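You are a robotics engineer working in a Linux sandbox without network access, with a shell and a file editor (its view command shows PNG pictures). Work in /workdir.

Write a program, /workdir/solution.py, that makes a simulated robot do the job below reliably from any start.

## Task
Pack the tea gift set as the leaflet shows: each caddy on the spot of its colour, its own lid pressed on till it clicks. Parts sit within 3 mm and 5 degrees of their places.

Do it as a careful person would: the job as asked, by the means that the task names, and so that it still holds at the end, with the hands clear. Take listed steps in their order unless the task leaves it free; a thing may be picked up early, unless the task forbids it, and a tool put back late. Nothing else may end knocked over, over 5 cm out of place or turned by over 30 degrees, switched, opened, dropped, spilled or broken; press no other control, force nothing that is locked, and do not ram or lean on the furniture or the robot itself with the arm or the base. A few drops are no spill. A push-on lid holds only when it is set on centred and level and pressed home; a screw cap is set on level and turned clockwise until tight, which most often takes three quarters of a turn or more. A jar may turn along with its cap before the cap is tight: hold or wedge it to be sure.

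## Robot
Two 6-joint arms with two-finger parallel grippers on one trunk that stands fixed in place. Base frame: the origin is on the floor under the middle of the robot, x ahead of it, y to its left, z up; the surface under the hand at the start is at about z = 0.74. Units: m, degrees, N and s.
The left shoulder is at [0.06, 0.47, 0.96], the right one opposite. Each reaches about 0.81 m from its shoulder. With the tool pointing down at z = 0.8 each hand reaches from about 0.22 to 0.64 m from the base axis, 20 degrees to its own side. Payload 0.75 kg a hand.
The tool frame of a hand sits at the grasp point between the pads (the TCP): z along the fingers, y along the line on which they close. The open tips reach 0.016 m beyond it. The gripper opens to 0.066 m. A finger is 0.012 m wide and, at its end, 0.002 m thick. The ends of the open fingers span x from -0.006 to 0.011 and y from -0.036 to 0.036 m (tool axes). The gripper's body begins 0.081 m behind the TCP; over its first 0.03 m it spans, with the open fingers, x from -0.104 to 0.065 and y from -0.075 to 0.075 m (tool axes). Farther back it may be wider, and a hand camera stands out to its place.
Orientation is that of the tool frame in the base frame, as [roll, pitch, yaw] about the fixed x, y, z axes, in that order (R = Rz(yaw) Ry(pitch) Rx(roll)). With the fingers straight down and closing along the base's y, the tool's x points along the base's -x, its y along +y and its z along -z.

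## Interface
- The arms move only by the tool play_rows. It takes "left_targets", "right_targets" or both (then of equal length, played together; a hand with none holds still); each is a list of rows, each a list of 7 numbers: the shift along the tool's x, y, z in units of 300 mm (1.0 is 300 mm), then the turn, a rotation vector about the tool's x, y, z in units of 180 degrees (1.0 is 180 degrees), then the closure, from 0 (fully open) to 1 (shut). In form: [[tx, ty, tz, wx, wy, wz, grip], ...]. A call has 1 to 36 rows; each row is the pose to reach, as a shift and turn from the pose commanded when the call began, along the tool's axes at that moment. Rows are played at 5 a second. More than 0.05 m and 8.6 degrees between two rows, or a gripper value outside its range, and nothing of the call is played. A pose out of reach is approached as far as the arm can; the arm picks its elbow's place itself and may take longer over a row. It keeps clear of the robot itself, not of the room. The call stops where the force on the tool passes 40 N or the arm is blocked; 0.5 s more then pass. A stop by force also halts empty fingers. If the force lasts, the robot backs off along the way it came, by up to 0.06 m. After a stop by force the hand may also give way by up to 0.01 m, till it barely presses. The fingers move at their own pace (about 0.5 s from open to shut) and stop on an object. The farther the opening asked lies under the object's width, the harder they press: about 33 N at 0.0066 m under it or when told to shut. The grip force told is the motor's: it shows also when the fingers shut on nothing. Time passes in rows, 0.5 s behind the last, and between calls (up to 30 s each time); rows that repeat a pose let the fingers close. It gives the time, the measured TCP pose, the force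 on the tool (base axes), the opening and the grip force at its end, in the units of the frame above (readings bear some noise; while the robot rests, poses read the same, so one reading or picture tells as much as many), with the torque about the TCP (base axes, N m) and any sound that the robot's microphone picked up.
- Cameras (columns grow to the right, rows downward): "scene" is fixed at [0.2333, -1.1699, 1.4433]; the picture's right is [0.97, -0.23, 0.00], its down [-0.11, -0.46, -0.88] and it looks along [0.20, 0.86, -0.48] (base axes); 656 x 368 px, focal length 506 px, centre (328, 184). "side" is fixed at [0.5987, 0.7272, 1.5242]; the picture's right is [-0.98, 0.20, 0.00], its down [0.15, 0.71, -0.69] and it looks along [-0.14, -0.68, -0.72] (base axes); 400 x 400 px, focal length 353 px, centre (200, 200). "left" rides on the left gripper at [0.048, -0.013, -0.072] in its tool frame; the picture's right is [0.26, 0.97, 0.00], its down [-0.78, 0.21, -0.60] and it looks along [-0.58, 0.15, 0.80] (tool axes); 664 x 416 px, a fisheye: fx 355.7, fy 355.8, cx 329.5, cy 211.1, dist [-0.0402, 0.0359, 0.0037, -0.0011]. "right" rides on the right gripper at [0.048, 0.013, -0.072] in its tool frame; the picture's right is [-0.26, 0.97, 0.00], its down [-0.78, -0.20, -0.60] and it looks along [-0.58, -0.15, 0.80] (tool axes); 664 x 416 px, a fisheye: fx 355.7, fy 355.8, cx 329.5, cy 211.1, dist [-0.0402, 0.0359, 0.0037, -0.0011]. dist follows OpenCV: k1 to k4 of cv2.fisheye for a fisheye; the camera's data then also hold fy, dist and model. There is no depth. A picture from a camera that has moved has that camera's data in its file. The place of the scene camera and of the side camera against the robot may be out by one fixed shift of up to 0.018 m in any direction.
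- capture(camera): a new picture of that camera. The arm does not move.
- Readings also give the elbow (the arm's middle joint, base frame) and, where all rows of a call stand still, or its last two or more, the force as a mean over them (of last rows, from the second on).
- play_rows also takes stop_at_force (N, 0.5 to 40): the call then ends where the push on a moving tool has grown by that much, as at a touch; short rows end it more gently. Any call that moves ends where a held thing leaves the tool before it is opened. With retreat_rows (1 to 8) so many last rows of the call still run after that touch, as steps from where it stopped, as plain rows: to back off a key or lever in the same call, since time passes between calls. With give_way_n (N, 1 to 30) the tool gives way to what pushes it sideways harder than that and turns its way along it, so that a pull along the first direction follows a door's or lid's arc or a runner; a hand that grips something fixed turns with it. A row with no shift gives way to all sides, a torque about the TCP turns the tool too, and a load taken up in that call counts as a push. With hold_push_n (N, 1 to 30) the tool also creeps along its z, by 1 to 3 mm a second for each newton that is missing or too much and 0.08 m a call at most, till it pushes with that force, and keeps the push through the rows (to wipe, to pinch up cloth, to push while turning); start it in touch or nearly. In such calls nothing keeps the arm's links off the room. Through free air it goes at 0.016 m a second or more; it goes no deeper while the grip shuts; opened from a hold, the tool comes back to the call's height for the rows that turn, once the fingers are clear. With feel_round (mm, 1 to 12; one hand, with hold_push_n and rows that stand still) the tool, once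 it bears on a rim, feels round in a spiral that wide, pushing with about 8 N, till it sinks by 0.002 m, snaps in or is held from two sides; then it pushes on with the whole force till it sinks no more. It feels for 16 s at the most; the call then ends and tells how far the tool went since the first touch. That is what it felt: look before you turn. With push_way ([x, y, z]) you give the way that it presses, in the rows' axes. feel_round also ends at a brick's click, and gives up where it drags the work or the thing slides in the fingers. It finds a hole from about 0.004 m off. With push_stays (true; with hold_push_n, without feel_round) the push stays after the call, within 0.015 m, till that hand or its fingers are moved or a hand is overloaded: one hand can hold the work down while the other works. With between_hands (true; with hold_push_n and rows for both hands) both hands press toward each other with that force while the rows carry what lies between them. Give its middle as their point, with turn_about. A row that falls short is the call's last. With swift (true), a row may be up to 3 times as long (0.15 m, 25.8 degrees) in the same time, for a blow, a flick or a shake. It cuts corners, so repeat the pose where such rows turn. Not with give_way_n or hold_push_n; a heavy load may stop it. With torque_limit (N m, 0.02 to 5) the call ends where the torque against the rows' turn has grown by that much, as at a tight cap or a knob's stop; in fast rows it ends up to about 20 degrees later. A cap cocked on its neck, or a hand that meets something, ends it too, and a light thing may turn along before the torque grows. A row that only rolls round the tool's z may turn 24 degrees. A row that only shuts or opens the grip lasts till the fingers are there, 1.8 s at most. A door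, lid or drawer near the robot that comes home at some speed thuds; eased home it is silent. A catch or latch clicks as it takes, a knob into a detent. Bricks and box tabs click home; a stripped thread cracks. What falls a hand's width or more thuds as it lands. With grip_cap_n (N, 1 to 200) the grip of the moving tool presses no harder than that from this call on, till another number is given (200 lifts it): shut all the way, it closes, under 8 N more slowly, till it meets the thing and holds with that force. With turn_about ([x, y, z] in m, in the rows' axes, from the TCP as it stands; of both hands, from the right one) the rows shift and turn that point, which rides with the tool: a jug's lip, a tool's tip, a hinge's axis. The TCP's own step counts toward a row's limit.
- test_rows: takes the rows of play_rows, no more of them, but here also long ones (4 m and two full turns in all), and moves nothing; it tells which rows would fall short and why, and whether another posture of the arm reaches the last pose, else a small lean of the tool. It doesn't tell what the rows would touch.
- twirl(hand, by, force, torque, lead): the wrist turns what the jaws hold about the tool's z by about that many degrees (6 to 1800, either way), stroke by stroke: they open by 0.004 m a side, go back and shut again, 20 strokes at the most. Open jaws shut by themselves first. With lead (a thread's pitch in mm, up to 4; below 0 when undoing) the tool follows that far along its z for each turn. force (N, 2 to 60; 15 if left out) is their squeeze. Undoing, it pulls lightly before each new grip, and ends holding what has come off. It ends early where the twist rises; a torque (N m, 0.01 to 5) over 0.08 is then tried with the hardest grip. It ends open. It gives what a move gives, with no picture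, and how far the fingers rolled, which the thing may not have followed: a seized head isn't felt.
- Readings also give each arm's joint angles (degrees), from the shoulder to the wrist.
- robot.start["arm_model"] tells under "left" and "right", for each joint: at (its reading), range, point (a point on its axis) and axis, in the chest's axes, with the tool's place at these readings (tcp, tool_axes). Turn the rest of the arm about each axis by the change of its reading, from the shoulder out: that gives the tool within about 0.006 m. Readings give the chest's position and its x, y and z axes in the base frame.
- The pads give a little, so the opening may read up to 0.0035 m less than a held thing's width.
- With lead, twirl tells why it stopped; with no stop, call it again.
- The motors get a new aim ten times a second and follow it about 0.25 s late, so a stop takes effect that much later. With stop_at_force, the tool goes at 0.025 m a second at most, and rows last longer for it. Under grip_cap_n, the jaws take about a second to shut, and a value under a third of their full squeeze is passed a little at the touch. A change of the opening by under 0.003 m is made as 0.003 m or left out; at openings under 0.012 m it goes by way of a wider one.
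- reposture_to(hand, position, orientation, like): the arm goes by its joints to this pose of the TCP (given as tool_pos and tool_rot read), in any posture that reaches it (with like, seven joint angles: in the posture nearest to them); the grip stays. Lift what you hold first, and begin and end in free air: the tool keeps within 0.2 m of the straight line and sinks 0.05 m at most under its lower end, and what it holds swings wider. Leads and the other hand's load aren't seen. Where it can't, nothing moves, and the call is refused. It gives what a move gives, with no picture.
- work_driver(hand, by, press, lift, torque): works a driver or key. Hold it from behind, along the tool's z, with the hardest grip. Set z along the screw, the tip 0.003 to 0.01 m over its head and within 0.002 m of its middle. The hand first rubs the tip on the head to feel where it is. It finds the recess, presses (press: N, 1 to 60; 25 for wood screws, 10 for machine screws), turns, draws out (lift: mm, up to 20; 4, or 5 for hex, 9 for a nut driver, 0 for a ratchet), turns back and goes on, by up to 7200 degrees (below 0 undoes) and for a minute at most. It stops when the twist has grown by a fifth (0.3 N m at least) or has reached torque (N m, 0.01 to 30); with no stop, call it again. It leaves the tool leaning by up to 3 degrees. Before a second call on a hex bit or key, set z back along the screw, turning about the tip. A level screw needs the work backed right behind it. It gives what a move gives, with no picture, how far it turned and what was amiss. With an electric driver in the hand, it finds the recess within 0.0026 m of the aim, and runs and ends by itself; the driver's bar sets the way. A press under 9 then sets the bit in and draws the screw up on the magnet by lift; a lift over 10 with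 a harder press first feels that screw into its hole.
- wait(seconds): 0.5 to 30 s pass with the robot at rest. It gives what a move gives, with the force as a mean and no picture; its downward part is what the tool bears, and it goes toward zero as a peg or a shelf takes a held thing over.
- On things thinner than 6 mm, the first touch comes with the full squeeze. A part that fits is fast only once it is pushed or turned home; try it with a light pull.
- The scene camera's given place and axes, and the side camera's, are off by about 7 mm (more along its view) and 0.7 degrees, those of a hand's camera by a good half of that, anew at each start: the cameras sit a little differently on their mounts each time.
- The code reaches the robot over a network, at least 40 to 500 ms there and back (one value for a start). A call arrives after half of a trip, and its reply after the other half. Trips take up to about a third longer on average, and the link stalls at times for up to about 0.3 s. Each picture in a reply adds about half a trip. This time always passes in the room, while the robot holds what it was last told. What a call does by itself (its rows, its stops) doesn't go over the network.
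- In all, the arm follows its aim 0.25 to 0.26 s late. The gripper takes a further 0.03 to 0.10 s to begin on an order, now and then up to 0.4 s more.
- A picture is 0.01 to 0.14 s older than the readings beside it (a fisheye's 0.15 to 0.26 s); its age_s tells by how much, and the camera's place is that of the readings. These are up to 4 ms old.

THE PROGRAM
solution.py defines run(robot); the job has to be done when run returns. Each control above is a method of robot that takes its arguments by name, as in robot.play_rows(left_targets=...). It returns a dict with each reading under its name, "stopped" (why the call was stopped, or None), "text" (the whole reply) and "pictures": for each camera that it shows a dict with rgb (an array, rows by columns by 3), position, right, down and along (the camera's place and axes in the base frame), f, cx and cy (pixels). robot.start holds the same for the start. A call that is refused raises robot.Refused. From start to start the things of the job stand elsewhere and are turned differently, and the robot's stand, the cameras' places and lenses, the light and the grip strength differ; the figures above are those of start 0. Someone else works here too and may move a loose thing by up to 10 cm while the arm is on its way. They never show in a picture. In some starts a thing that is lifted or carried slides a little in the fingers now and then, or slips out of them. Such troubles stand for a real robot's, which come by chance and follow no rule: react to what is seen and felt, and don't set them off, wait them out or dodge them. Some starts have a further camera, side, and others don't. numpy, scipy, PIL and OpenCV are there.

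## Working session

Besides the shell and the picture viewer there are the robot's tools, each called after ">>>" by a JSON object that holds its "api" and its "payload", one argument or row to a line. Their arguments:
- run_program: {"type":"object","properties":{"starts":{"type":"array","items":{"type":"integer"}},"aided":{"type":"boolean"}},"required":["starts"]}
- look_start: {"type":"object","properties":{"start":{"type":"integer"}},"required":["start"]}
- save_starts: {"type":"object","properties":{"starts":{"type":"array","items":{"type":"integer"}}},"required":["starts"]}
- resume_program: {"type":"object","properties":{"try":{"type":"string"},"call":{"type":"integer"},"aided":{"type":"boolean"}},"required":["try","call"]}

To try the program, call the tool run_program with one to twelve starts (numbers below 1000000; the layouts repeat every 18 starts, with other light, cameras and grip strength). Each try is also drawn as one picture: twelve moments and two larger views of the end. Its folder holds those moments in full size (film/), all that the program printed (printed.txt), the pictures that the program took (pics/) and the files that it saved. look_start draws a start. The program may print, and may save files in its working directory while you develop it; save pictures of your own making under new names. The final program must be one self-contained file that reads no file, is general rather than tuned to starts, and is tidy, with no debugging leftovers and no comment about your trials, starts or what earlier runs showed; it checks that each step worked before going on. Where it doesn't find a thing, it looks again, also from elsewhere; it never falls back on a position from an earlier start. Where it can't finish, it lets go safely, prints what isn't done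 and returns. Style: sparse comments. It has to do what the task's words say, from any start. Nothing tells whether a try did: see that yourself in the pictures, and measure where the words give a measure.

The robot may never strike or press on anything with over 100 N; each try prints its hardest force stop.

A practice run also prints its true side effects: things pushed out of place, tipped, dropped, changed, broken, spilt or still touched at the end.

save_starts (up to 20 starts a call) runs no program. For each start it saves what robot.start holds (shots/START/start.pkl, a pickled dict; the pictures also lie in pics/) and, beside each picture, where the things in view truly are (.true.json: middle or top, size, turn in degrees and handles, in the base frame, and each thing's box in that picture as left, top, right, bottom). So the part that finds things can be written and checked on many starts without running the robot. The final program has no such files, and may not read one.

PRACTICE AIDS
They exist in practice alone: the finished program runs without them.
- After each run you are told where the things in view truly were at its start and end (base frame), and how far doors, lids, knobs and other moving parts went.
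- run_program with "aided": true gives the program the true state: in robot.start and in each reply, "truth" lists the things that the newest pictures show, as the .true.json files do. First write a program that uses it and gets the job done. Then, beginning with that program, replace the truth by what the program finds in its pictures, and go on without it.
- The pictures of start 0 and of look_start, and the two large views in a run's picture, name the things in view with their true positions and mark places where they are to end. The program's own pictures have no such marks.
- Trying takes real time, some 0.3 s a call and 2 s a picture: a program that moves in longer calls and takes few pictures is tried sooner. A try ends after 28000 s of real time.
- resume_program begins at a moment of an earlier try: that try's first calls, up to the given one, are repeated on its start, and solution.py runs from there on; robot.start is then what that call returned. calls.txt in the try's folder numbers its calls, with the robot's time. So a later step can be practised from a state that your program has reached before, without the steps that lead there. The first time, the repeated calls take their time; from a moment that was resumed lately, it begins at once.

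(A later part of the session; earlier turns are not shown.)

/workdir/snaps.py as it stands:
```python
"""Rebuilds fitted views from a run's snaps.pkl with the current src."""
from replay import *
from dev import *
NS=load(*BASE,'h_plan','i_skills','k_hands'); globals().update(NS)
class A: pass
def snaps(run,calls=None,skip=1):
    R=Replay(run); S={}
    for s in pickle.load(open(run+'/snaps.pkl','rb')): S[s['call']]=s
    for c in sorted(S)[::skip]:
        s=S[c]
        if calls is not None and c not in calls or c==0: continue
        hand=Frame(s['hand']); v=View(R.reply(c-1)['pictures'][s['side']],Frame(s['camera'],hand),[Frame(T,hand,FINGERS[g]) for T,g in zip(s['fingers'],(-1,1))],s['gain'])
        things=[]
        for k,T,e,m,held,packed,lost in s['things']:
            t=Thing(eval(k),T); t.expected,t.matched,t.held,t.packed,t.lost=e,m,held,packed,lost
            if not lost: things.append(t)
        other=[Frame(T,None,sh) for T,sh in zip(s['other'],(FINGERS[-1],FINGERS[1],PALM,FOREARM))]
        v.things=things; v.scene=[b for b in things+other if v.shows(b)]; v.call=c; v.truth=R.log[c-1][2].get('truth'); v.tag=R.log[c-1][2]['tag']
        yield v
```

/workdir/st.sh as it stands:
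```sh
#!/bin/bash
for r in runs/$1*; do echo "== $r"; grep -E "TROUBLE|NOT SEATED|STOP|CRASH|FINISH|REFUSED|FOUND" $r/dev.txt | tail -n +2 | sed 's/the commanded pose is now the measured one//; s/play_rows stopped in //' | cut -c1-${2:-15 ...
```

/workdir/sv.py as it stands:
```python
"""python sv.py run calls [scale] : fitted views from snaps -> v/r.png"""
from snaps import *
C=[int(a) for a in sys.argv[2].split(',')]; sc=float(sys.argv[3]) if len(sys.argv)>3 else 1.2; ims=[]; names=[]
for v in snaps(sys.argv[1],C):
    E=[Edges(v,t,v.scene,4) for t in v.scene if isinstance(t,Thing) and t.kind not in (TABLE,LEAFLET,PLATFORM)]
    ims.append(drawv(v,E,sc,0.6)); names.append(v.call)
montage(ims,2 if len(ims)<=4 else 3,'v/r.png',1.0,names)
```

>>> {"api": "run_program", "payload": {
  "starts": [57,58,59,60,66,68,70,71,61,55],
  "aided": true
}}

```text
start 57: the program ran to its end; ended at 1355 s after 629 calls; force stops 0; side effects: none; picture: runs/022_start57/film.png
truly, at the start (base frame, m): long divider middle [0.535, -0.22, 0.765], turned 0.0 degrees; short divider middle [0.38, -0.02, 0.765], turned -90.0 degrees; short divider middle [0.42, -0.02, 0.765], turned -90.0 degrees; short divider middle [0.46, -0.02, 0.765], turned -90.0 degrees; green tea caddy middle [0.692, 0.453, 0.773], turned -26.0 degrees; tea cup middle [0.764, 0.34, 0.763], turned -106.0 degrees; blue tea caddy middle [0.605, 0.446, 0.774], turned -66.0 degrees; tea cup middle [0.642, 0.176, 0.773], turned 141.0 degrees; orange tea caddy middle [0.491, 0.296, 0.778], turned 14.0 degrees; tea cup middle [0.36, 0.16, 0.773], turned -115.0 degrees; black tea caddy middle [0.574, 0.275, 0.778], turned -62.0 degrees; tea cup middle [0.377, 0.263, 0.773], turned 159.0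 degrees; case cover middle [0.527, -0.434, 0.803], turned -74.0 degrees; green caddy lid middle [0.657, 0.262, 0.756], turned 3.0 degrees; blue caddy lid middle [0.442, 0.107, 0.756], turned -39.0 degrees; orange caddy lid middle [0.468, 0.399, 0.756], turned 165.0 degrees
truly, at the end (base frame, m): long divider middle [0.59, -0.02, 0.773], turned 90.0 degrees; short divider middle [0.59, -0.085, 0.773], turned 180.0 degrees; short divider middle [0.59, 0.046, 0.773], turned 0.0 degrees; short divider middle [0.59, -0.019, 0.773], turned -180.0 degrees; green tea caddy middle [0.626, 0.079, 0.786], turned -87.0 degrees; tea cup middle [0.557, -0.119, 0.781], turned 114.0 degrees; blue tea caddy middle [0.624, 0.013, 0.786], turned 160.0 degrees; tea cup middle [0.557, 0.013, 0.781], turned 125.0 degrees; orange tea caddy middle [0.622, -0.053, 0.786], turned -32.0 degrees; tea cup middle [0.558, -0.052, 0.781], turned -130.0 degrees; black tea caddy middle [0.624, -0.118, 0.786], turned -107.0 degrees; tea cup middle [0.558, 0.079, 0.781], turned 115.0 degrees; case cover middle [0.589, -0.021, 0.811], turned 90.0 degrees; green caddy lid middle [0.626, 0.079, 0.812], turned -13.0 degrees; blue caddy lid middle [0.624, 0.013, 0.812], turned -128.0 degrees; orange caddy lid middle [0.622, -0.053, 0.812], turned 99.0 degrees

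start 58: the program ran to its end; ended at 1133 s after 503 calls; force stops 0; side effects: none; picture: runs/022_start58/film.png
truly, at the start (base frame, m): long divider middle [0.485, -0.22, 0.765], turned 0.0 degrees; short divider middle [0.33, -0.02, 0.765], turned -90.0 degrees; short divider middle [0.37, -0.02, 0.765], turned -90.0 degrees; short divider middle [0.41, -0.02, 0.765], turned -90.0 degrees; green tea caddy middle [0.592, 0.28, 0.778], turned 1.0 degrees; tea cup middle [0.633, 0.198, 0.773], turned 177.0 degrees; blue tea caddy middle [0.644, 0.361, 0.778], turned -146.0 degrees; tea cup middle [0.517, 0.235, 0.773], turned -25.0 degrees; orange tea caddy middle [0.568, 0.444, 0.775], turned 83.0 degrees; tea cup middle [0.425, 0.261, 0.773], turned 140.0 degrees; black tea caddy middle [0.316, 0.099, 0.778], turned 166.0 degrees; tea cup middle [0.33, 0.173, 0.773], turned 163.0 degrees; case cover middle [0.434, -0.406, 0.803], turned -121.0 degrees; green caddy lid middle [0.652, 0.446, 0.752], turned -28.0 degrees; blue caddy lid middle [0.518, 0.319, 0.756], turned 14.0 degrees; orange caddy lid middle [0.331, 0.25, 0.756], turned -71.0 degrees
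truly, at the end (base frame, m): long divider middle [0.539, -0.02, 0.773], turned 90.0 degrees; short divider middle [0.539, -0.087, 0.773], turned 180.0 degrees; short divider middle [0.539, 0.046, 0.773], turned 0.0 degrees; short divider middle [0.539, -0.02, 0.773], turned 180.0 degrees; green tea caddy middle [0.573, 0.079, 0.786], turned -29.0 degrees; tea cup middle [0.506, -0.053, 0.781], turned 162.0 degrees; blue tea caddy middle [0.573, 0.012, 0.786], turned -176.0 degrees; tea cup middle [0.507, 0.012, 0.781], turned -40.0 degrees; orange tea caddy middle [0.572, -0.053, 0.786], turned 8.0 degrees; tea cup middle [0.506, 0.079, 0.781], turned 125.0 degrees; black tea caddy middle [0.572, -0.12, 0.786], turned 150.0 degrees; tea cup middle [0.506, -0.119, 0.781], turned 58.0 degrees; case cover middle [0.539, -0.021, 0.811], turned 90.0 degrees; green caddy lid middle [0.573, 0.079, 0.812], turned -118.0 degrees; blue caddy lid middle [0.573, 0.012, 0.812], turned 89.0 degrees; orange caddy lid middle [0.572, -0.053, 0.812], turned -27.0 degrees

start 59: the program ran to its end; ended at 1097 s after 528 calls; force stops 0; side effects: none; picture: runs/022_start59/film.png
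truly, at the start (base frame, m): long divider middle [0.485, -0.22, 0.765], turned 0.0 degrees; short divider middle [0.33, -0.02, 0.765], turned -90.0 degrees; short divider middle [0.37, -0.02, 0.765], turned -90.0 degrees; short divider middle [0.41, -0.02, 0.765], turned -90.0 degrees; green tea caddy middle [0.615, 0.31, 0.778], turned -131.0 degrees; tea cup middle [0.638, 0.199, 0.773], turned 134.0 degrees; blue tea caddy middle [0.346, 0.369, 0.778], turned 169.0 degrees; tea cup middle [0.478, 0.186, 0.773], turned -76.0 degrees; orange tea caddy middle [0.445, 0.28, 0.778], turned -90.0 degrees; tea cup middle [0.394, 0.105, 0.773], turned -23.0 degrees; black tea caddy middle [0.414, 0.453, 0.773], turned -55.0 degrees; tea cup middle [0.349, 0.249, 0.773], turned 43.0 degrees; case cover middle [0.509, -0.43, 0.803], turned 77.0 degrees; green caddy lid middle [0.622, 0.435, 0.755], turned -96.0 degrees; blue caddy lid middle [0.509, 0.425, 0.756], turned 95.0 degrees; orange caddy lid middle [0.309, 0.144, 0.756], turned -59.0 degrees
truly, at the end (base frame, m): long divider middle [0.541, -0.019, 0.773], turned 90.0 degrees; short divider middle [0.541, -0.086, 0.773], turned -180.0 degrees; short divider middle [0.54, 0.046, 0.773], turned 0.0 degrees; short divider middle [0.541, -0.019, 0.773], turned -180.0 degrees; green tea caddy middle [0.573, 0.08, 0.786], turned -162.0 degrees; tea cup middle [0.508, 0.079, 0.781], turned 119.0 degrees; blue tea caddy middle [0.573, 0.014, 0.786], turned 75.0 degrees; tea cup middle [0.508, -0.052, 0.781], turned -1.0 degrees; orange tea caddy middle [0.575, -0.051, 0.786], turned -134.0 degrees; tea cup middle [0.509, 0.013, 0.781], turned -23.0 degrees; black tea caddy middle [0.574, -0.119, 0.786], turned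 -141.0 degrees; tea cup middle [0.508, -0.119, 0.781], turned 13.0 degrees; case cover middle [0.541, -0.02, 0.811], turned -90.0 degrees; green caddy lid middle [0.573, 0.08, 0.812], turned 176.0 degrees; blue caddy lid middle [0.573, 0.014, 0.812], turned -40.0 degrees; orange caddy lid middle [0.575, -0.051, 0.812], turned -73.0 degrees

start 60: the program ran to its end; ended at 1211 s after 605 calls; force stops 0; side effects: none; picture: runs/022_start60/film.png
truly, at the start (base frame, m): long divider middle [0.485, -0.32, 0.765], turned 0.0 degrees; short divider middle [0.33, -0.12, 0.765], turned -90.0 degrees; short divider middle [0.37, -0.12, 0.765], turned -90.0 degrees; short divider middle [0.41, -0.12, 0.765], turned -90.0 degrees; green tea caddy middle [0.531, 0.121, 0.778], turned 15.0 degrees; tea cup middle [0.634, 0.095, 0.773], turned 38.0 degrees; blue tea caddy middle [0.528, 0.345, 0.775], turned 176.0 degrees; tea cup middle [0.618, 0.35, 0.765], turned -116.0 degrees; orange tea caddy middle [0.405, -0.011, 0.778], turned -6.0 degrees; tea cup middle [0.445, 0.095, 0.773], turned -90.0 degrees; black tea caddy middle [0.335, 0.124, 0.778], turned 39.0 degrees; tea cup middle [0.333, 0.051, 0.773], turned -4.0 degrees; case cover middle [0.45, -0.524, 0.803], turned 33.0 degrees; green caddy lid middle [0.661, 0.19, 0.756], turned 169.0 degrees; blue caddy lid middle [0.349, 0.214, 0.756], turned 155.0 degrees; orange caddy lid middle [0.49, 0.198, 0.756], turned 160.0 degrees
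truly, at the end (base frame, m): long divider middle [0.538, -0.121, 0.773], turned 90.0 degrees; short divider middle [0.538, -0.187, 0.773], turned 180.0 degrees; short divider middle [0.538, -0.121, 0.773], turned -180.0 degrees; short divider middle [0.537, -0.055, 0.773], turned -180.0 degrees; green tea caddy middle [0.57, -0.022, 0.786], turned 75.0 degrees; tea cup middle [0.505, -0.155, 0.781], turned 24.0 degrees; blue tea caddy middle [0.57, -0.089, 0.786], turned 97.0 degrees; tea cup middle [0.505, -0.22, 0.781], turned -176.0 degrees; orange tea caddy middle [0.571, -0.154, 0.786], turned -6.0 degrees; tea cup middle [0.505, -0.022, 0.781], turned -90.0 degrees; black tea caddy middle [0.571, -0.221, 0.786], turned 24.0 degrees; tea cup middle [0.505, -0.088, 0.781], turned -19.0 degrees; case cover middle [0.537, -0.122, 0.811], turned 90.0 degrees; green caddy lid middle [0.57, -0.022, 0.812], turned 169.0 degrees; blue caddy lid middle [0.57, -0.089, 0.812], turned 109.0 degrees; orange caddy lid middle [0.571, -0.154, 0.812], turned 100.0 degrees

start 66: the program ran to its end; ended at 1149 s after 532 calls; force stops 0; side effects: none; picture: runs/022_start66/film.png
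truly, at the start (base frame, m): long divider middle [0.485, -0.22, 0.765], turned 0.0 degrees; short divider middle [0.33, -0.02, 0.765], turned -90.0 degrees; short divider middle [0.37, -0.02, 0.765], turned -90.0 degrees; short divider middle [0.41, -0.02, 0.765], turned -90.0 degrees; green tea caddy middle [0.656, 0.356, 0.778], turned 60.0 degrees; tea cup middle [0.61, 0.45, 0.765], turned -96.0 degrees; blue tea caddy middle [0.553, 0.289, 0.778], turned 54.0 degrees; tea cup middle [0.527, 0.185, 0.773], turned -102.0 degrees; orange tea caddy middle [0.452, 0.265, 0.778], turned -33.0 degrees; tea cup middle [0.414, 0.173, 0.773], turned -118.0 degrees; black tea caddy middle [0.326, 0.263, 0.778], turned 17.0 degrees; tea cup middle [0.325, 0.18, 0.773], turned 154.0 degrees; case cover middle [0.536, -0.415, 0.803], turned -42.0 degrees; green caddy lid middle [0.505, 0.442, 0.753], turned 28.0 degrees; blue caddy lid middle [0.525, 0.365, 0.756], turned 90.0 degrees; orange caddy lid middle [0.421, 0.388, 0.756], turned -86.0 degrees
truly, at the end (base frame, m): long divider middle [0.538, -0.02, 0.773], turned 90.0 degrees; short divider middle [0.538, -0.086, 0.773], turned 180.0 degrees; short divider middle [0.538, 0.045, 0.773], turned 0.0 degrees; short divider middle [0.538, -0.021, 0.773], turned 180.0 degrees; green tea caddy middle [0.572, 0.078, 0.786], turned 30.0 degrees; tea cup middle [0.506, -0.12, 0.781], turned -157.0 degrees; blue tea caddy middle [0.57, 0.013, 0.786], turned -66.0 degrees; tea cup middle [0.507, 0.013, 0.781], turned -117.0 degrees; orange tea caddy middle [0.57, -0.052, 0.786], turned -63.0 degrees; tea cup middle [0.505, -0.054, 0.781], turned -44.0 degrees; black tea caddy middle [0.571, -0.119, 0.786], turned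 2.0 degrees; tea cup middle [0.506, 0.079, 0.781], turned 153.0 degrees; case cover middle [0.538, -0.021, 0.811], turned 90.0 degrees; green caddy lid middle [0.572, 0.078, 0.812], turned -61.0 degrees; blue caddy lid middle [0.57, 0.013, 0.812], turned -31.0 degrees; orange caddy lid middle [0.57, -0.052, 0.812], turned -42.0 degrees

start 68: the program ran to its end; ended at 1224 s after 613 calls; force stops 0; side effects: none; picture: runs/022_start68/film.png
truly, at the start (base frame, m): long divider middle [0.485, -0.22, 0.765], turned 0.0 degrees; short divider middle [0.33, -0.02, 0.765], turned -90.0 degrees; short divider middle [0.37, -0.02, 0.765], turned -90.0 degrees; short divider middle [0.41, -0.02, 0.765], turned -90.0 degrees; green tea caddy middle [0.641, 0.274, 0.778], turned -20.0 degrees; tea cup middle [0.53, 0.45, 0.764], turned 21.0 degrees; blue tea caddy middle [0.452, 0.21, 0.778], turned 71.0 degrees; tea cup middle [0.551, 0.18, 0.773], turned 14.0 degrees; orange tea caddy middle [0.417, 0.451, 0.774], turned 65.0 degrees; tea cup middle [0.362, 0.308, 0.773], turned 159.0 degrees; black tea caddy middle [0.368, 0.16, 0.778], turned 21.0 degrees; tea cup middle [0.454, 0.297, 0.773], turned 86.0 degrees; case cover middle [0.541, -0.379, 0.803], turned -165.0 degrees; green caddy lid middle [0.657, 0.418, 0.754], turned -88.0 degrees; blue caddy lid middle [0.538, 0.25, 0.756], turned 1.0 degrees; orange caddy lid middle [0.445, 0.365, 0.756], turned 90.0 degrees
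truly, at the end (base frame, m): long divider middle [0.539, -0.02, 0.773], turned 90.0 degrees; short divider middle [0.539, -0.086, 0.773], turned 180.0 degrees; short divider middle [0.539, 0.046, 0.773], turned 0.0 degrees; short divider middle [0.539, -0.02, 0.773], turned 180.0 degrees; green tea caddy middle [0.573, 0.079, 0.786], turned -50.0 degrees; tea cup middle [0.506, -0.119, 0.781], turned -41.0 degrees; blue tea caddy middle [0.571, 0.014, 0.786], turned 161.0 degrees; tea cup middle [0.507, 0.012, 0.781], turned -2.0 degrees; orange tea caddy middle [0.573, -0.053, 0.786], turned -24.0 degrees; tea cup middle [0.507, 0.079, 0.781], turned 144.0 degrees; black tea caddy middle [0.573, -0.118, 0.786], turned 5.0 degrees; tea cup middle [0.507, -0.052, 0.781], turned 146.0 degrees; case cover middle [0.54, -0.02, 0.811], turned -90.0 degrees; green caddy lid middle [0.573, 0.079, 0.812], turned -138.0 degrees; blue caddy lid middle [0.571, 0.014, 0.812], turned 76.0 degrees; orange caddy lid middle [0.573, -0.053, 0.812], turned 105.0 degrees

start 70: the program ran to its end; ended at 1140 s after 540 calls; force stops 0; side effects: none; picture: runs/022_start70/film.png
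truly, at the start (base frame, m): long divider middle [0.535, -0.22, 0.765], turned 0.0 degrees; short divider middle [0.38, -0.02, 0.765], turned -90.0 degrees; short divider middle [0.42, -0.02, 0.765], turned -90.0 degrees; short divider middle [0.46, -0.02, 0.765], turned -90.0 degrees; green tea caddy middle [0.688, 0.271, 0.778], turned -74.0 degrees; tea cup middle [0.575, 0.317, 0.773], turned -65.0 degrees; blue tea caddy middle [0.554, 0.446, 0.774], turned -139.0 degrees; tea cup middle [0.693, 0.166, 0.773], turned 19.0 degrees; orange tea caddy middle [0.486, 0.205, 0.778], turned -95.0 degrees; tea cup middle [0.407, 0.123, 0.773], turned 32.0 degrees; black tea caddy middle [0.641, 0.448, 0.774], turned 34.0 degrees; tea cup middle [0.399, 0.243, 0.773], turned -140.0 degrees; case cover middle [0.538, -0.4, 0.803], turned 172.0 degrees; green caddy lid middle [0.655, 0.365, 0.756], turned 90.0 degrees; blue caddy lid middle [0.383, 0.435, 0.755], turned 96.0 degrees; orange caddy lid middle [0.493, 0.335, 0.756], turned 128.0 degrees
truly, at the end (base frame, m): long divider middle [0.588, -0.02, 0.773], turned 90.0 degrees; short divider middle [0.588, -0.086, 0.773], turned 180.0 degrees; short divider middle [0.588, 0.046, 0.773], turned 0.0 degrees; short divider middle [0.589, -0.02, 0.773], turned 180.0 degrees; green tea caddy middle [0.623, 0.079, 0.786], turned -107.0 degrees; tea cup middle [0.556, -0.119, 0.781], turned -110.0 degrees; blue tea caddy middle [0.622, 0.013, 0.786], turned 73.0 degrees; tea cup middle [0.557, -0.054, 0.781], turned 5.0 degrees; orange tea caddy middle [0.621, -0.054, 0.786], turned -124.0 degrees; tea cup middle [0.555, 0.014, 0.781], turned 1.0 degrees; black tea caddy middle [0.622, -0.119, 0.786], turned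 -55.0 degrees; tea cup middle [0.556, 0.079, 0.781], turned -125.0 degrees; case cover middle [0.589, -0.021, 0.811], turned -90.0 degrees; green caddy lid middle [0.623, 0.079, 0.812], turned 105.0 degrees; blue caddy lid middle [0.622, 0.013, 0.812], turned -39.0 degrees; orange caddy lid middle [0.621, -0.054, 0.812], turned 69.0 degrees

start 71: the program ran to its end; ended at 1412 s after 639 calls; force stops 1, the hardest at 40 N; side effects: none; picture: runs/022_start71/film.png
truly, at the start (base frame, m): long divider middle [0.535, -0.17, 0.765], turned 0.0 degrees; short divider middle [0.38, 0.03, 0.765], turned -90.0 degrees; short divider middle [0.42, 0.03, 0.765], turned -90.0 degrees; short divider middle [0.46, 0.03, 0.765], turned -90.0 degrees; green tea caddy middle [0.535, 0.245, 0.778], turned -110.0 degrees; tea cup middle [0.669, 0.286, 0.773], turned -15.0 degrees; blue tea caddy middle [0.575, 0.33, 0.778], turned -90.0 degrees; tea cup middle [0.368, 0.166, 0.773], turned 103.0 degrees; orange tea caddy middle [0.483, 0.323, 0.778], turned -162.0 degrees; tea cup middle [0.471, 0.532, 0.764], turned 179.0 degrees; black tea caddy middle [0.363, 0.356, 0.778], turned 161.0 degrees; tea cup middle [0.415, 0.245, 0.773], turned -90.0 degrees; case cover middle [0.507, -0.379, 0.803], turned -136.0 degrees; green caddy lid middle [0.594, 0.423, 0.756], turned 71.0 degrees; blue caddy lid middle [0.696, 0.486, 0.753], turned -35.0 degrees; orange caddy lid middle [0.506, 0.405, 0.756], turned 58.0 degrees
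truly, at the end (base frame, m): long divider middle [0.581, 0.023, 0.773], turned 90.0 degrees; short divider middle [0.581, 0.088, 0.773], turned 0.0 degrees; short divider middle [0.582, -0.043, 0.773], turned 180.0 degrees; short divider middle [0.582, 0.023, 0.773], turned 0.0 degrees; green tea caddy middle [0.615, 0.121, 0.786], turned -124.0 degrees; tea cup middle [0.548, -0.077, 0.781], turned -1.0 degrees; blue tea caddy middle [0.614, 0.056, 0.786], turned -31.0 degrees; tea cup middle [0.549, -0.011, 0.781], turned -167.0 degrees; orange tea caddy middle [0.614, -0.01, 0.786], turned 93.0 degrees; tea cup middle [0.548, 0.121, 0.781], turned -138.0 degrees; black tea caddy middle [0.613, -0.078, 0.786], turned 116.0 degrees; tea cup middle [0.548, 0.055, 0.781], turned -75.0 degrees; case cover middle [0.581, 0.022, 0.811], turned -90.0 degrees; green caddy lid middle [0.615, 0.121, 0.812], turned 43.0 degrees; blue caddy lid middle [0.614, 0.056, 0.812], turned -97.0 degrees; orange caddy lid middle [0.614, -0.01, 0.812], turned -62.0 degrees

start 61: the program ran to its end; ended at 1337 s after 588 calls; force stops 0; side effects: none; picture: runs/022_start61/film.png
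truly, at the start (base frame, m): long divider middle [0.535, -0.32, 0.765], turned 0.0 degrees; short divider middle [0.38, -0.12, 0.765], turned -90.0 degrees; short divider middle [0.42, -0.12, 0.765], turned -90.0 degrees; short divider middle [0.46, -0.12, 0.765], turned -90.0 degrees; green tea caddy middle [0.655, 0.18, 0.778], turned -90.0 degrees; tea cup middle [0.667, 0.08, 0.773], turned 178.0 degrees; blue tea caddy middle [0.647, 0.344, 0.775], turned -85.0 degrees; tea cup middle [0.575, 0.095, 0.773], turned -90.0 degrees; orange tea caddy middle [0.469, 0.016, 0.778], turned 156.0 degrees; tea cup middle [0.443, 0.108, 0.773], turned -90.0 degrees; black tea caddy middle [0.357, 0.191, 0.778], turned 90.0 degrees; tea cup middle [0.366, 0.086, 0.773], turned -36.0 degrees; case cover middle [0.587, -0.532, 0.803], turned 113.0 degrees; green caddy lid middle [0.692, 0.262, 0.756], turned -159.0 degrees; blue caddy lid middle [0.546, 0.235, 0.756], turned 57.0 degrees; orange caddy lid middle [0.471, 0.254, 0.756], turned 7.0 degrees
truly, at the end (base frame, m): long divider middle [0.59, -0.12, 0.773], turned 90.0 degrees; short divider middle [0.59, -0.186, 0.773], turned 180.0 degrees; short divider middle [0.59, -0.12, 0.773], turned -180.0 degrees; short divider middle [0.59, -0.053, 0.773], turned 180.0 degrees; green tea caddy middle [0.623, -0.02, 0.786], turned -26.0 degrees; tea cup middle [0.558, -0.087, 0.781], turned 179.0 degrees; blue tea caddy middle [0.623, -0.086, 0.786], turned -127.0 degrees; tea cup middle [0.557, -0.021, 0.781], turned -105.0 degrees; orange tea caddy middle [0.623, -0.153, 0.786], turned 155.0 degrees; tea cup middle [0.558, -0.153, 0.781], turned -105.0 degrees; black tea caddy middle [0.624, -0.218, 0.786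], turned 59.0 degrees; tea cup middle [0.557, -0.219, 0.781], turned -52.0 degrees; case cover middle [0.59, -0.121, 0.811], turned -90.0 degrees; green caddy lid middle [0.623, -0.02, 0.812], turned -145.0 degrees; blue caddy lid middle [0.623, -0.086, 0.812], turned 42.0 degrees; orange caddy lid middle [0.623, -0.153, 0.812], turned -23.0 degrees

start 55: the program ran to its end; ended at 1069 s after 546 calls; force stops 0; side effects: none; picture: runs/022_start55/film.png
truly, at the start (base frame, m): long divider middle [0.485, -0.27, 0.765], turned 0.0 degrees; short divider middle [0.33, -0.07, 0.765], turned -90.0 degrees; short divider middle [0.37, -0.07, 0.765], turned -90.0 degrees; short divider middle [0.41, -0.07, 0.765], turned -90.0 degrees; green tea caddy middle [0.445, 0.267, 0.778], turned 146.0 degrees; tea cup middle [0.603, 0.164, 0.773], turned 12.0 degrees; blue tea caddy middle [0.679, 0.299, 0.775], turned -165.0 degrees; tea cup middle [0.399, 0.438, 0.763], turned -15.0 degrees; orange tea caddy middle [0.441, 0.151, 0.778], turned -26.0 degrees; tea cup middle [0.381, 0.043, 0.773], turned 75.0 degrees; black tea caddy middle [0.321, 0.222, 0.778], turned -15.0 degrees; tea cup middle [0.345, -0.186, 0.773], turned 54.0 degrees; case cover middle [0.518, -0.457, 0.803], turned 172.0 degrees; green caddy lid middle [0.534, 0.313, 0.756], turned -122.0 degrees; blue caddy lid middle [0.466, 0.4, 0.752], turned -1.0 degrees; orange caddy lid middle [0.579, 0.395, 0.753], turned 111.0 degrees
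truly, at the end (base frame, m): long divider middle [0.54, -0.07, 0.773], turned 90.0 degrees; short divider middle [0.54, -0.136, 0.773], turned 180.0 degrees; short divider middle [0.539, -0.07, 0.773], turned 180.0 degrees; short divider middle [0.539, -0.005, 0.773], turned 0.0 degrees; green tea caddy middle [0.572, 0.029, 0.786], turned 87.0 degrees; tea cup middle [0.507, 0.028, 0.781], turned -3.0 degrees; blue tea caddy middle [0.572, -0.037, 0.786], turned 164.0 degrees; tea cup middle [0.507, -0.169, 0.781], turned -141.0 degrees; orange tea caddy middle [0.573, -0.103, 0.786], turned -25.0 degrees; tea cup middle [0.507, -0.037, 0.781], turned 61.0 degrees; black tea caddy middle [0.573, -0.168, 0.786], turned -26.0 degrees; tea cup middle [0.507, -0.103, 0.781], turned 54.0 degrees; case cover middle [0.539, -0.071, 0.811], turned -90.0 degrees; green caddy lid middle [0.572, 0.029, 0.812], turned 179.0 degrees; blue caddy lid middle [0.572, -0.037, 0.812], turned -134.0 degrees; orange caddy lid middle [0.573, -0.103, 0.812], turned -58.0 degrees
```

```bash
cd /workdir; ls runs/022_start57 | head -20; ./st.sh 022 170 20 | sed 's/unfilled \[\] //; s/lag.*//'; grep -c ADJUST runs/022*/dev.txt | paste -s
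```

```text
calls.pkl
calls.txt
dev.txt
film
film.png
pics
printed.txt
snaps.pkl
solution.py
== runs/022_start55
[215 472s] TROUBLE something has moved
[229 513s] FOUND [('black ca', 350, 150, 0)] missing [] 1s
[544 1057s] FINISH MB 604 failures 1 
== runs/022_start57
[273 616s] TROUBLE the blue lid can't be set down in this grip
[325 745s] TROUBLE something has moved
[338 790s] FOUND [('orange l', 437, 152, 0)] missing [] 1s
[627 1341s] FINISH MB 604 failures 2 
== runs/022_start58
[501 1119s] FINISH MB 604 failures 0 
== runs/022_start59
[526 1084s] FINISH MB 608 failures 0 
== runs/022_start60
[502 1001s] TROUBLE something has moved
[515 1048s] FOUND [('cup', 422, -5, 0)] missing [] 1s
[603 1198s] FINISH MB 604 failures 1 
== runs/022_start61
[184 471s] TROUBLE something has moved
[197 526s] FOUND [('green ca', 402, -50, 0)] missing [] 1s
[586 1322s] FINISH MB 604 failures 1 
== runs/022_start66
[530 1136s] FINISH MB 604 failures 0 
== runs/022_start68
[311 652s] TROUBLE something has moved
[323 692s] NOT SEATED orange caddy [2.9 0.1 0. ] 44/51 est-true [ 0.6 -0.3  1.8] tilt 0.0/0
[329 704s] FOUND [('green li', 655, 419, 0)] missing [] 1s
[353 751s] TROUBLE something has moved
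[365 786s] FOUND [('green li', 655, 419, 0)] missing [] 1s
[369 792s] TROUBLE something has moved
[383 832s] FOUND [('green li', 655, 419, 15)] missing [] 0s
[611 1212s] FINISH MB 609 failures 3 
== runs/022_start70
[538 1127s] FINISH MB 608 failures 0 
== runs/022_start71
[128 334s] TROUBLE the descent was stopped
[129 336s] TROUBLE the short divider can't be set down in this grip
[131 345s] STOP row 8 (right hand): the force on the tool passed its limit at 40 N (the readings are from after the stop); 
[131 345s] TROUBLE the right arm was stopped on its way
[637 1397s] FINISH MB 608 failures 1 
runs/022_start55/dev.txt:0	runs/022_start57/dev.txt:1	runs/022_start58/dev.txt:3	runs/022_start59/dev.txt:1	runs/022_start60/dev.txt:0	runs/022_start61/dev.txt:0	runs/022_start66/dev.txt:1	runs/022_start68/dev.txt:3	runs/022_start70/dev.txt:1	runs/022_start71/dev.txt:5
```

```bash
cd /workdir && grep -n "green caddy\|green lid\|AUDIT" runs/022_start57/dev.txt | cut -c1-260; sed -n '/PICK green lid/,/SITS/p' runs/022_start57/dev.txt | cut -c1-170;  sed -n '/PICK cover/,$p' runs/022_start57/dev.txt | cut -c1-170
```

```text
117:[203 482s] PICK green caddy left lean 35 x -3 cost 0.5 final at [695. 451. 774.] q [ -2.  48.  73.  -2.  26. -14.]
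129:[221 517s] SITS green caddy [0.4 0.2 0. ] 82/100 est-true [-0.8 -0.4 -0.2] tilt 0.0/0
172:[287 661s] AUDIT [('long di', 0.5, '111/125'), ('short d', 0.8, '41/43'), ('short d', 0.6, '35/36'), ('short d', 0.3, '32/35'), ('green c', 0.6, '0/0'), ('blue ca', 1.9, '58/66'), ('orange ', 0.2, '60/65'), ('black c', 0.1, '30/41')]
204:[331 772s] AUDIT [('long di', 0.5, '99/112'), ('short d', 0.8, '44/48'), ('short d', 0.6, '42/45'), ('short d', 0.3, '28/30'), ('green c', 0.8, '4/8'), ('blue ca', 0.5, '27/34'), ('orange ', 0.3, '68/71'), ('black c', 0.3, '29/45')]
233:[373 854s] PICK green lid left lean 28 x -2 cost 0.6 final at [659. 260. 756.] q [-21.  53.  66.   7.  34.  -7.]
246:[397 896s] ADJUST green caddy 47/68 [-3.1  1.4  0.2] est-true [-1.1  0.4  1.9] tilt 0.0/0
251:[414 919s] SITS green caddy [1.5 0.2 0. ] 60/67 est-true [-1.6  0.5  1.9] tilt 0.0/0
357:[590 1277s]  vantage left green caddy True [593. 114. 869.]
358:[591 1277s] SITS green caddy [1.9 0.2 0. ] 57/71 est-true [-1.1  0.3  1.9] tilt 0.0/0
359:[591 1277s] AUDIT [('long di', 0.5, '20/30'), ('short d', 0.8, '1/3'), ('short d', 0.7, '3/5'), ('short d', 0.2, '14/19'), ('green c', 1.9, '57/71'), ('blue ca', 0.4, '15/22'), ('orange ', 1.3, '0/0'), ('black c', 1.5, '0/0'), ('cup', 0.8, '2/4'), ('cup', 
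[373 854s] PICK green lid left lean 28 x -2 cost 0.6 final at [659. 260. 756.] q [-21.  53.  66.   7.  34.  -7.]
[376 866s]  watch 61/61 moved [-0.   0.1  0.   0.  -0.   0. ] est-true [-0.5  0.1 -0.2] tilt 0.1/0
[378 868s]  watch 58/61 moved [ 0.1 -0.  -0.  -0.   0.  -0. ] est-true [-0.4  0.1 -0.2] tilt 0.1/0
[381 873s]   settle 3 [1.  0.2] [-0.3  0.4  0.2]
[382 875s]   jaws 40 -> 46.7 19.6 [-0.3 -0.  -0.   0.2  0.1  0.2]
[384 876s]  hold 46/46 moved [-0.1  0.1 -0.7 -0.1 -0.1  0. ] w 46.7 est-true [-0.1  0.4 -0.6] tilt 0.1/0
[386 881s]  hold 41/45 moved [-0.   0.  -0.  -0.   0.1 -0. ] w 46.7 est-true [-0.7 -0.2 -0.4] tilt 0.3/0
[392 890s]   settle 6 [0.7 0.5] [-0.3 -0.2 -0.1]
[393 890s]  hold 40/44 moved [-0.   0.  -0.   0.1 -0.  -0. ] w 46.7 est-true [-0.6  0.3 -0.2] tilt 0.5/0
[394 893s] TEXT heard: snap
[394 893s]   press 12 [-0.9  0.6 -2.1 -0.3  0.6  0.4] F [-0.2, 0.16, 14.15] q [-36.  63.  36.   5.  54.  -5.]
[395 895s]   rest [-0.2  0.1  1.9  0.1  0.2 -0.3]
[396 896s]   jaws 65 -> 64.8 0.0 [ 0.2 -0.1  0.3 -0.1 -0.   0.3]
[397 896s] ADJUST green caddy 47/68 [-3.1  1.4  0.2] est-true [-1.1  0.4  1.9] tilt 0.0/0
[398 899s]   jaws 40 -> 46.7 19.8 [ 1.1 -0.6 -1.1 -0.3 -0.5  0.1]
[410 915s]   settle 11 [ 0.2 -1.2] [-0.4  0.1  0.2]
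[411 916s]   jaws 65 -> 64.8 0.0 [ 0.3  1.1 -0.2  0.3  0.   0. ]
[414 919s]  released 60/67 off [ 1.4  0.5  0.3 -0.   0.   0. ] est-true [-1.6  0.5  2. ] tilt 0.0/0
[414 919s] SITS green caddy [1.5 0.2 0. ] 60/67 est-true [-1.6  0.5  1.9] tilt 0.0/0
[591 1277s] PICK cover right lean 39 x -2 cost 1.1 final at [ 528. -436.  802.] q [ 16.  49.  60. -29.  99.  87.]
[594 1289s]  watch 164/173 moved [ 0.1 -0.   0.1 -0.   0.  -0.1] est-true [-0.4 -0.4 -1. ] tilt 0.1/0
[596 1291s]  watch 154/165 moved [ 0.1 -0.   0.  -0.  -0.  -0. ] est-true [-0.3 -0.4 -0.9] tilt 0.1/0
[598 1294s]   settle 2 [ 1.3 -0.3] [ 0.1  0.2 -0.2]
[599 1295s]   jaws 4 -> 11.9 16.1 [ 0.2  0.1  0.4  0.  -0.1  0. ]
[601 1297s]  hold 78/98 moved [-0.4 -0.4 -0.1  0.1 -0.2 -0.2] w 11.9 est-true [ 0.1  0.3 -1. ] tilt 0.6/0
[604 1315s]  vantage left cover True [507.  87. 958.]
[606 1315s]  hold 215/241 moved [-0.3  0.1  0.1  0.1  0.   0.3] w 11.9 est-true [-0.9 -0.8 -2. ] tilt 0.1/0
[608 1320s]   settle 2 [ 0.9 -0.2] [0.1 0.  0. ]
[610 1320s]  hold 214/252 moved [ 0.3 -0.  -0.1  0.   0.1  0. ] w 11.9 est-true [-0.9 -0.1 -1. ] tilt 0.2/0
[611 1323s]   settle 1 [ 0.7 -0.3] [ 0.1  0.  -0.1]
[613 1323s]  hold 216/253 moved [ 0.1  0.  -0.   0.   0.   0. ] w 11.9 est-true [-0.9 -0.3 -1.3] tilt 0.1/0
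[614 1326s]   settle 1 [0.7 0.1] [ 0.3 -0.1 -0.1]
[616 1326s]  hold 225/252 moved [ 0. -0.  0.  0.  0. -0.] w 11.9 est-true [-1.  -0.  -0.9] tilt 0.3/0
[619 1330s]  hold 232/266 moved [-0.1 -0.   0.   0.   0.   0. ] w 11.9 est-true [-0.7  0.2 -0.6] tilt 0.2/0
[620 1334s]   press 3 [-0.8 -0.6 -0.4 -0.1 -0.1 -0. ] F [1.67, 1.7, 5.76] q [ 39.  54.  49.   9.  41. -63.]
[622 1334s]  hold 220/252 moved [-0.1 -0.1  0.1  0.1 -0.1 -0. ] w 11.9 est-true [-0.7  0.1 -1.3] tilt 0.1/0
[623 1338s]   rest [-0.1  0.3 -0.  -0.2  0.   0.1]
[624 1339s]   jaws 30 -> 29.7 0.0 [-0.5  0.5  0.4  0.2  0.1  0.1]
[627 1341s]  released 282/316 off [-1.3 -0.9 -0.1  0.   0.2 -0. ] est-true [-0.1  0.1 -1.1] tilt 0.2/0
[627 1341s] SITS cover [1.4 0.2 0.1] 282/316 est-true [-0.1  0.1 -1. ] tilt 0.1/0
[627 1341s] FINISH MB 604 unfilled [] failures 2 lag [[[-0.0, -0.2, -0.1, -0.1, -0.0, -0.1], [0.0, 0.0, 0.1, 0.1, 0.1, 0.2]], [[-0.0, -0.2, 0.2, -0.1, -0.1, -0.1], [0.0, 
```

```bash
cd /workdir && export OMP_NUM_THREADS=1 && sed -n '395,415p;588,592p' runs/022_start57/calls.txt | grep capture | paste -s; python sv.py runs/022_start57 397,412,414,591 1.4
```

```text
397 896.4 s capture	412 916.2 s capture	414 919.2 s capture	588 1264.3 s capture	591 1277.1 s capture
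```

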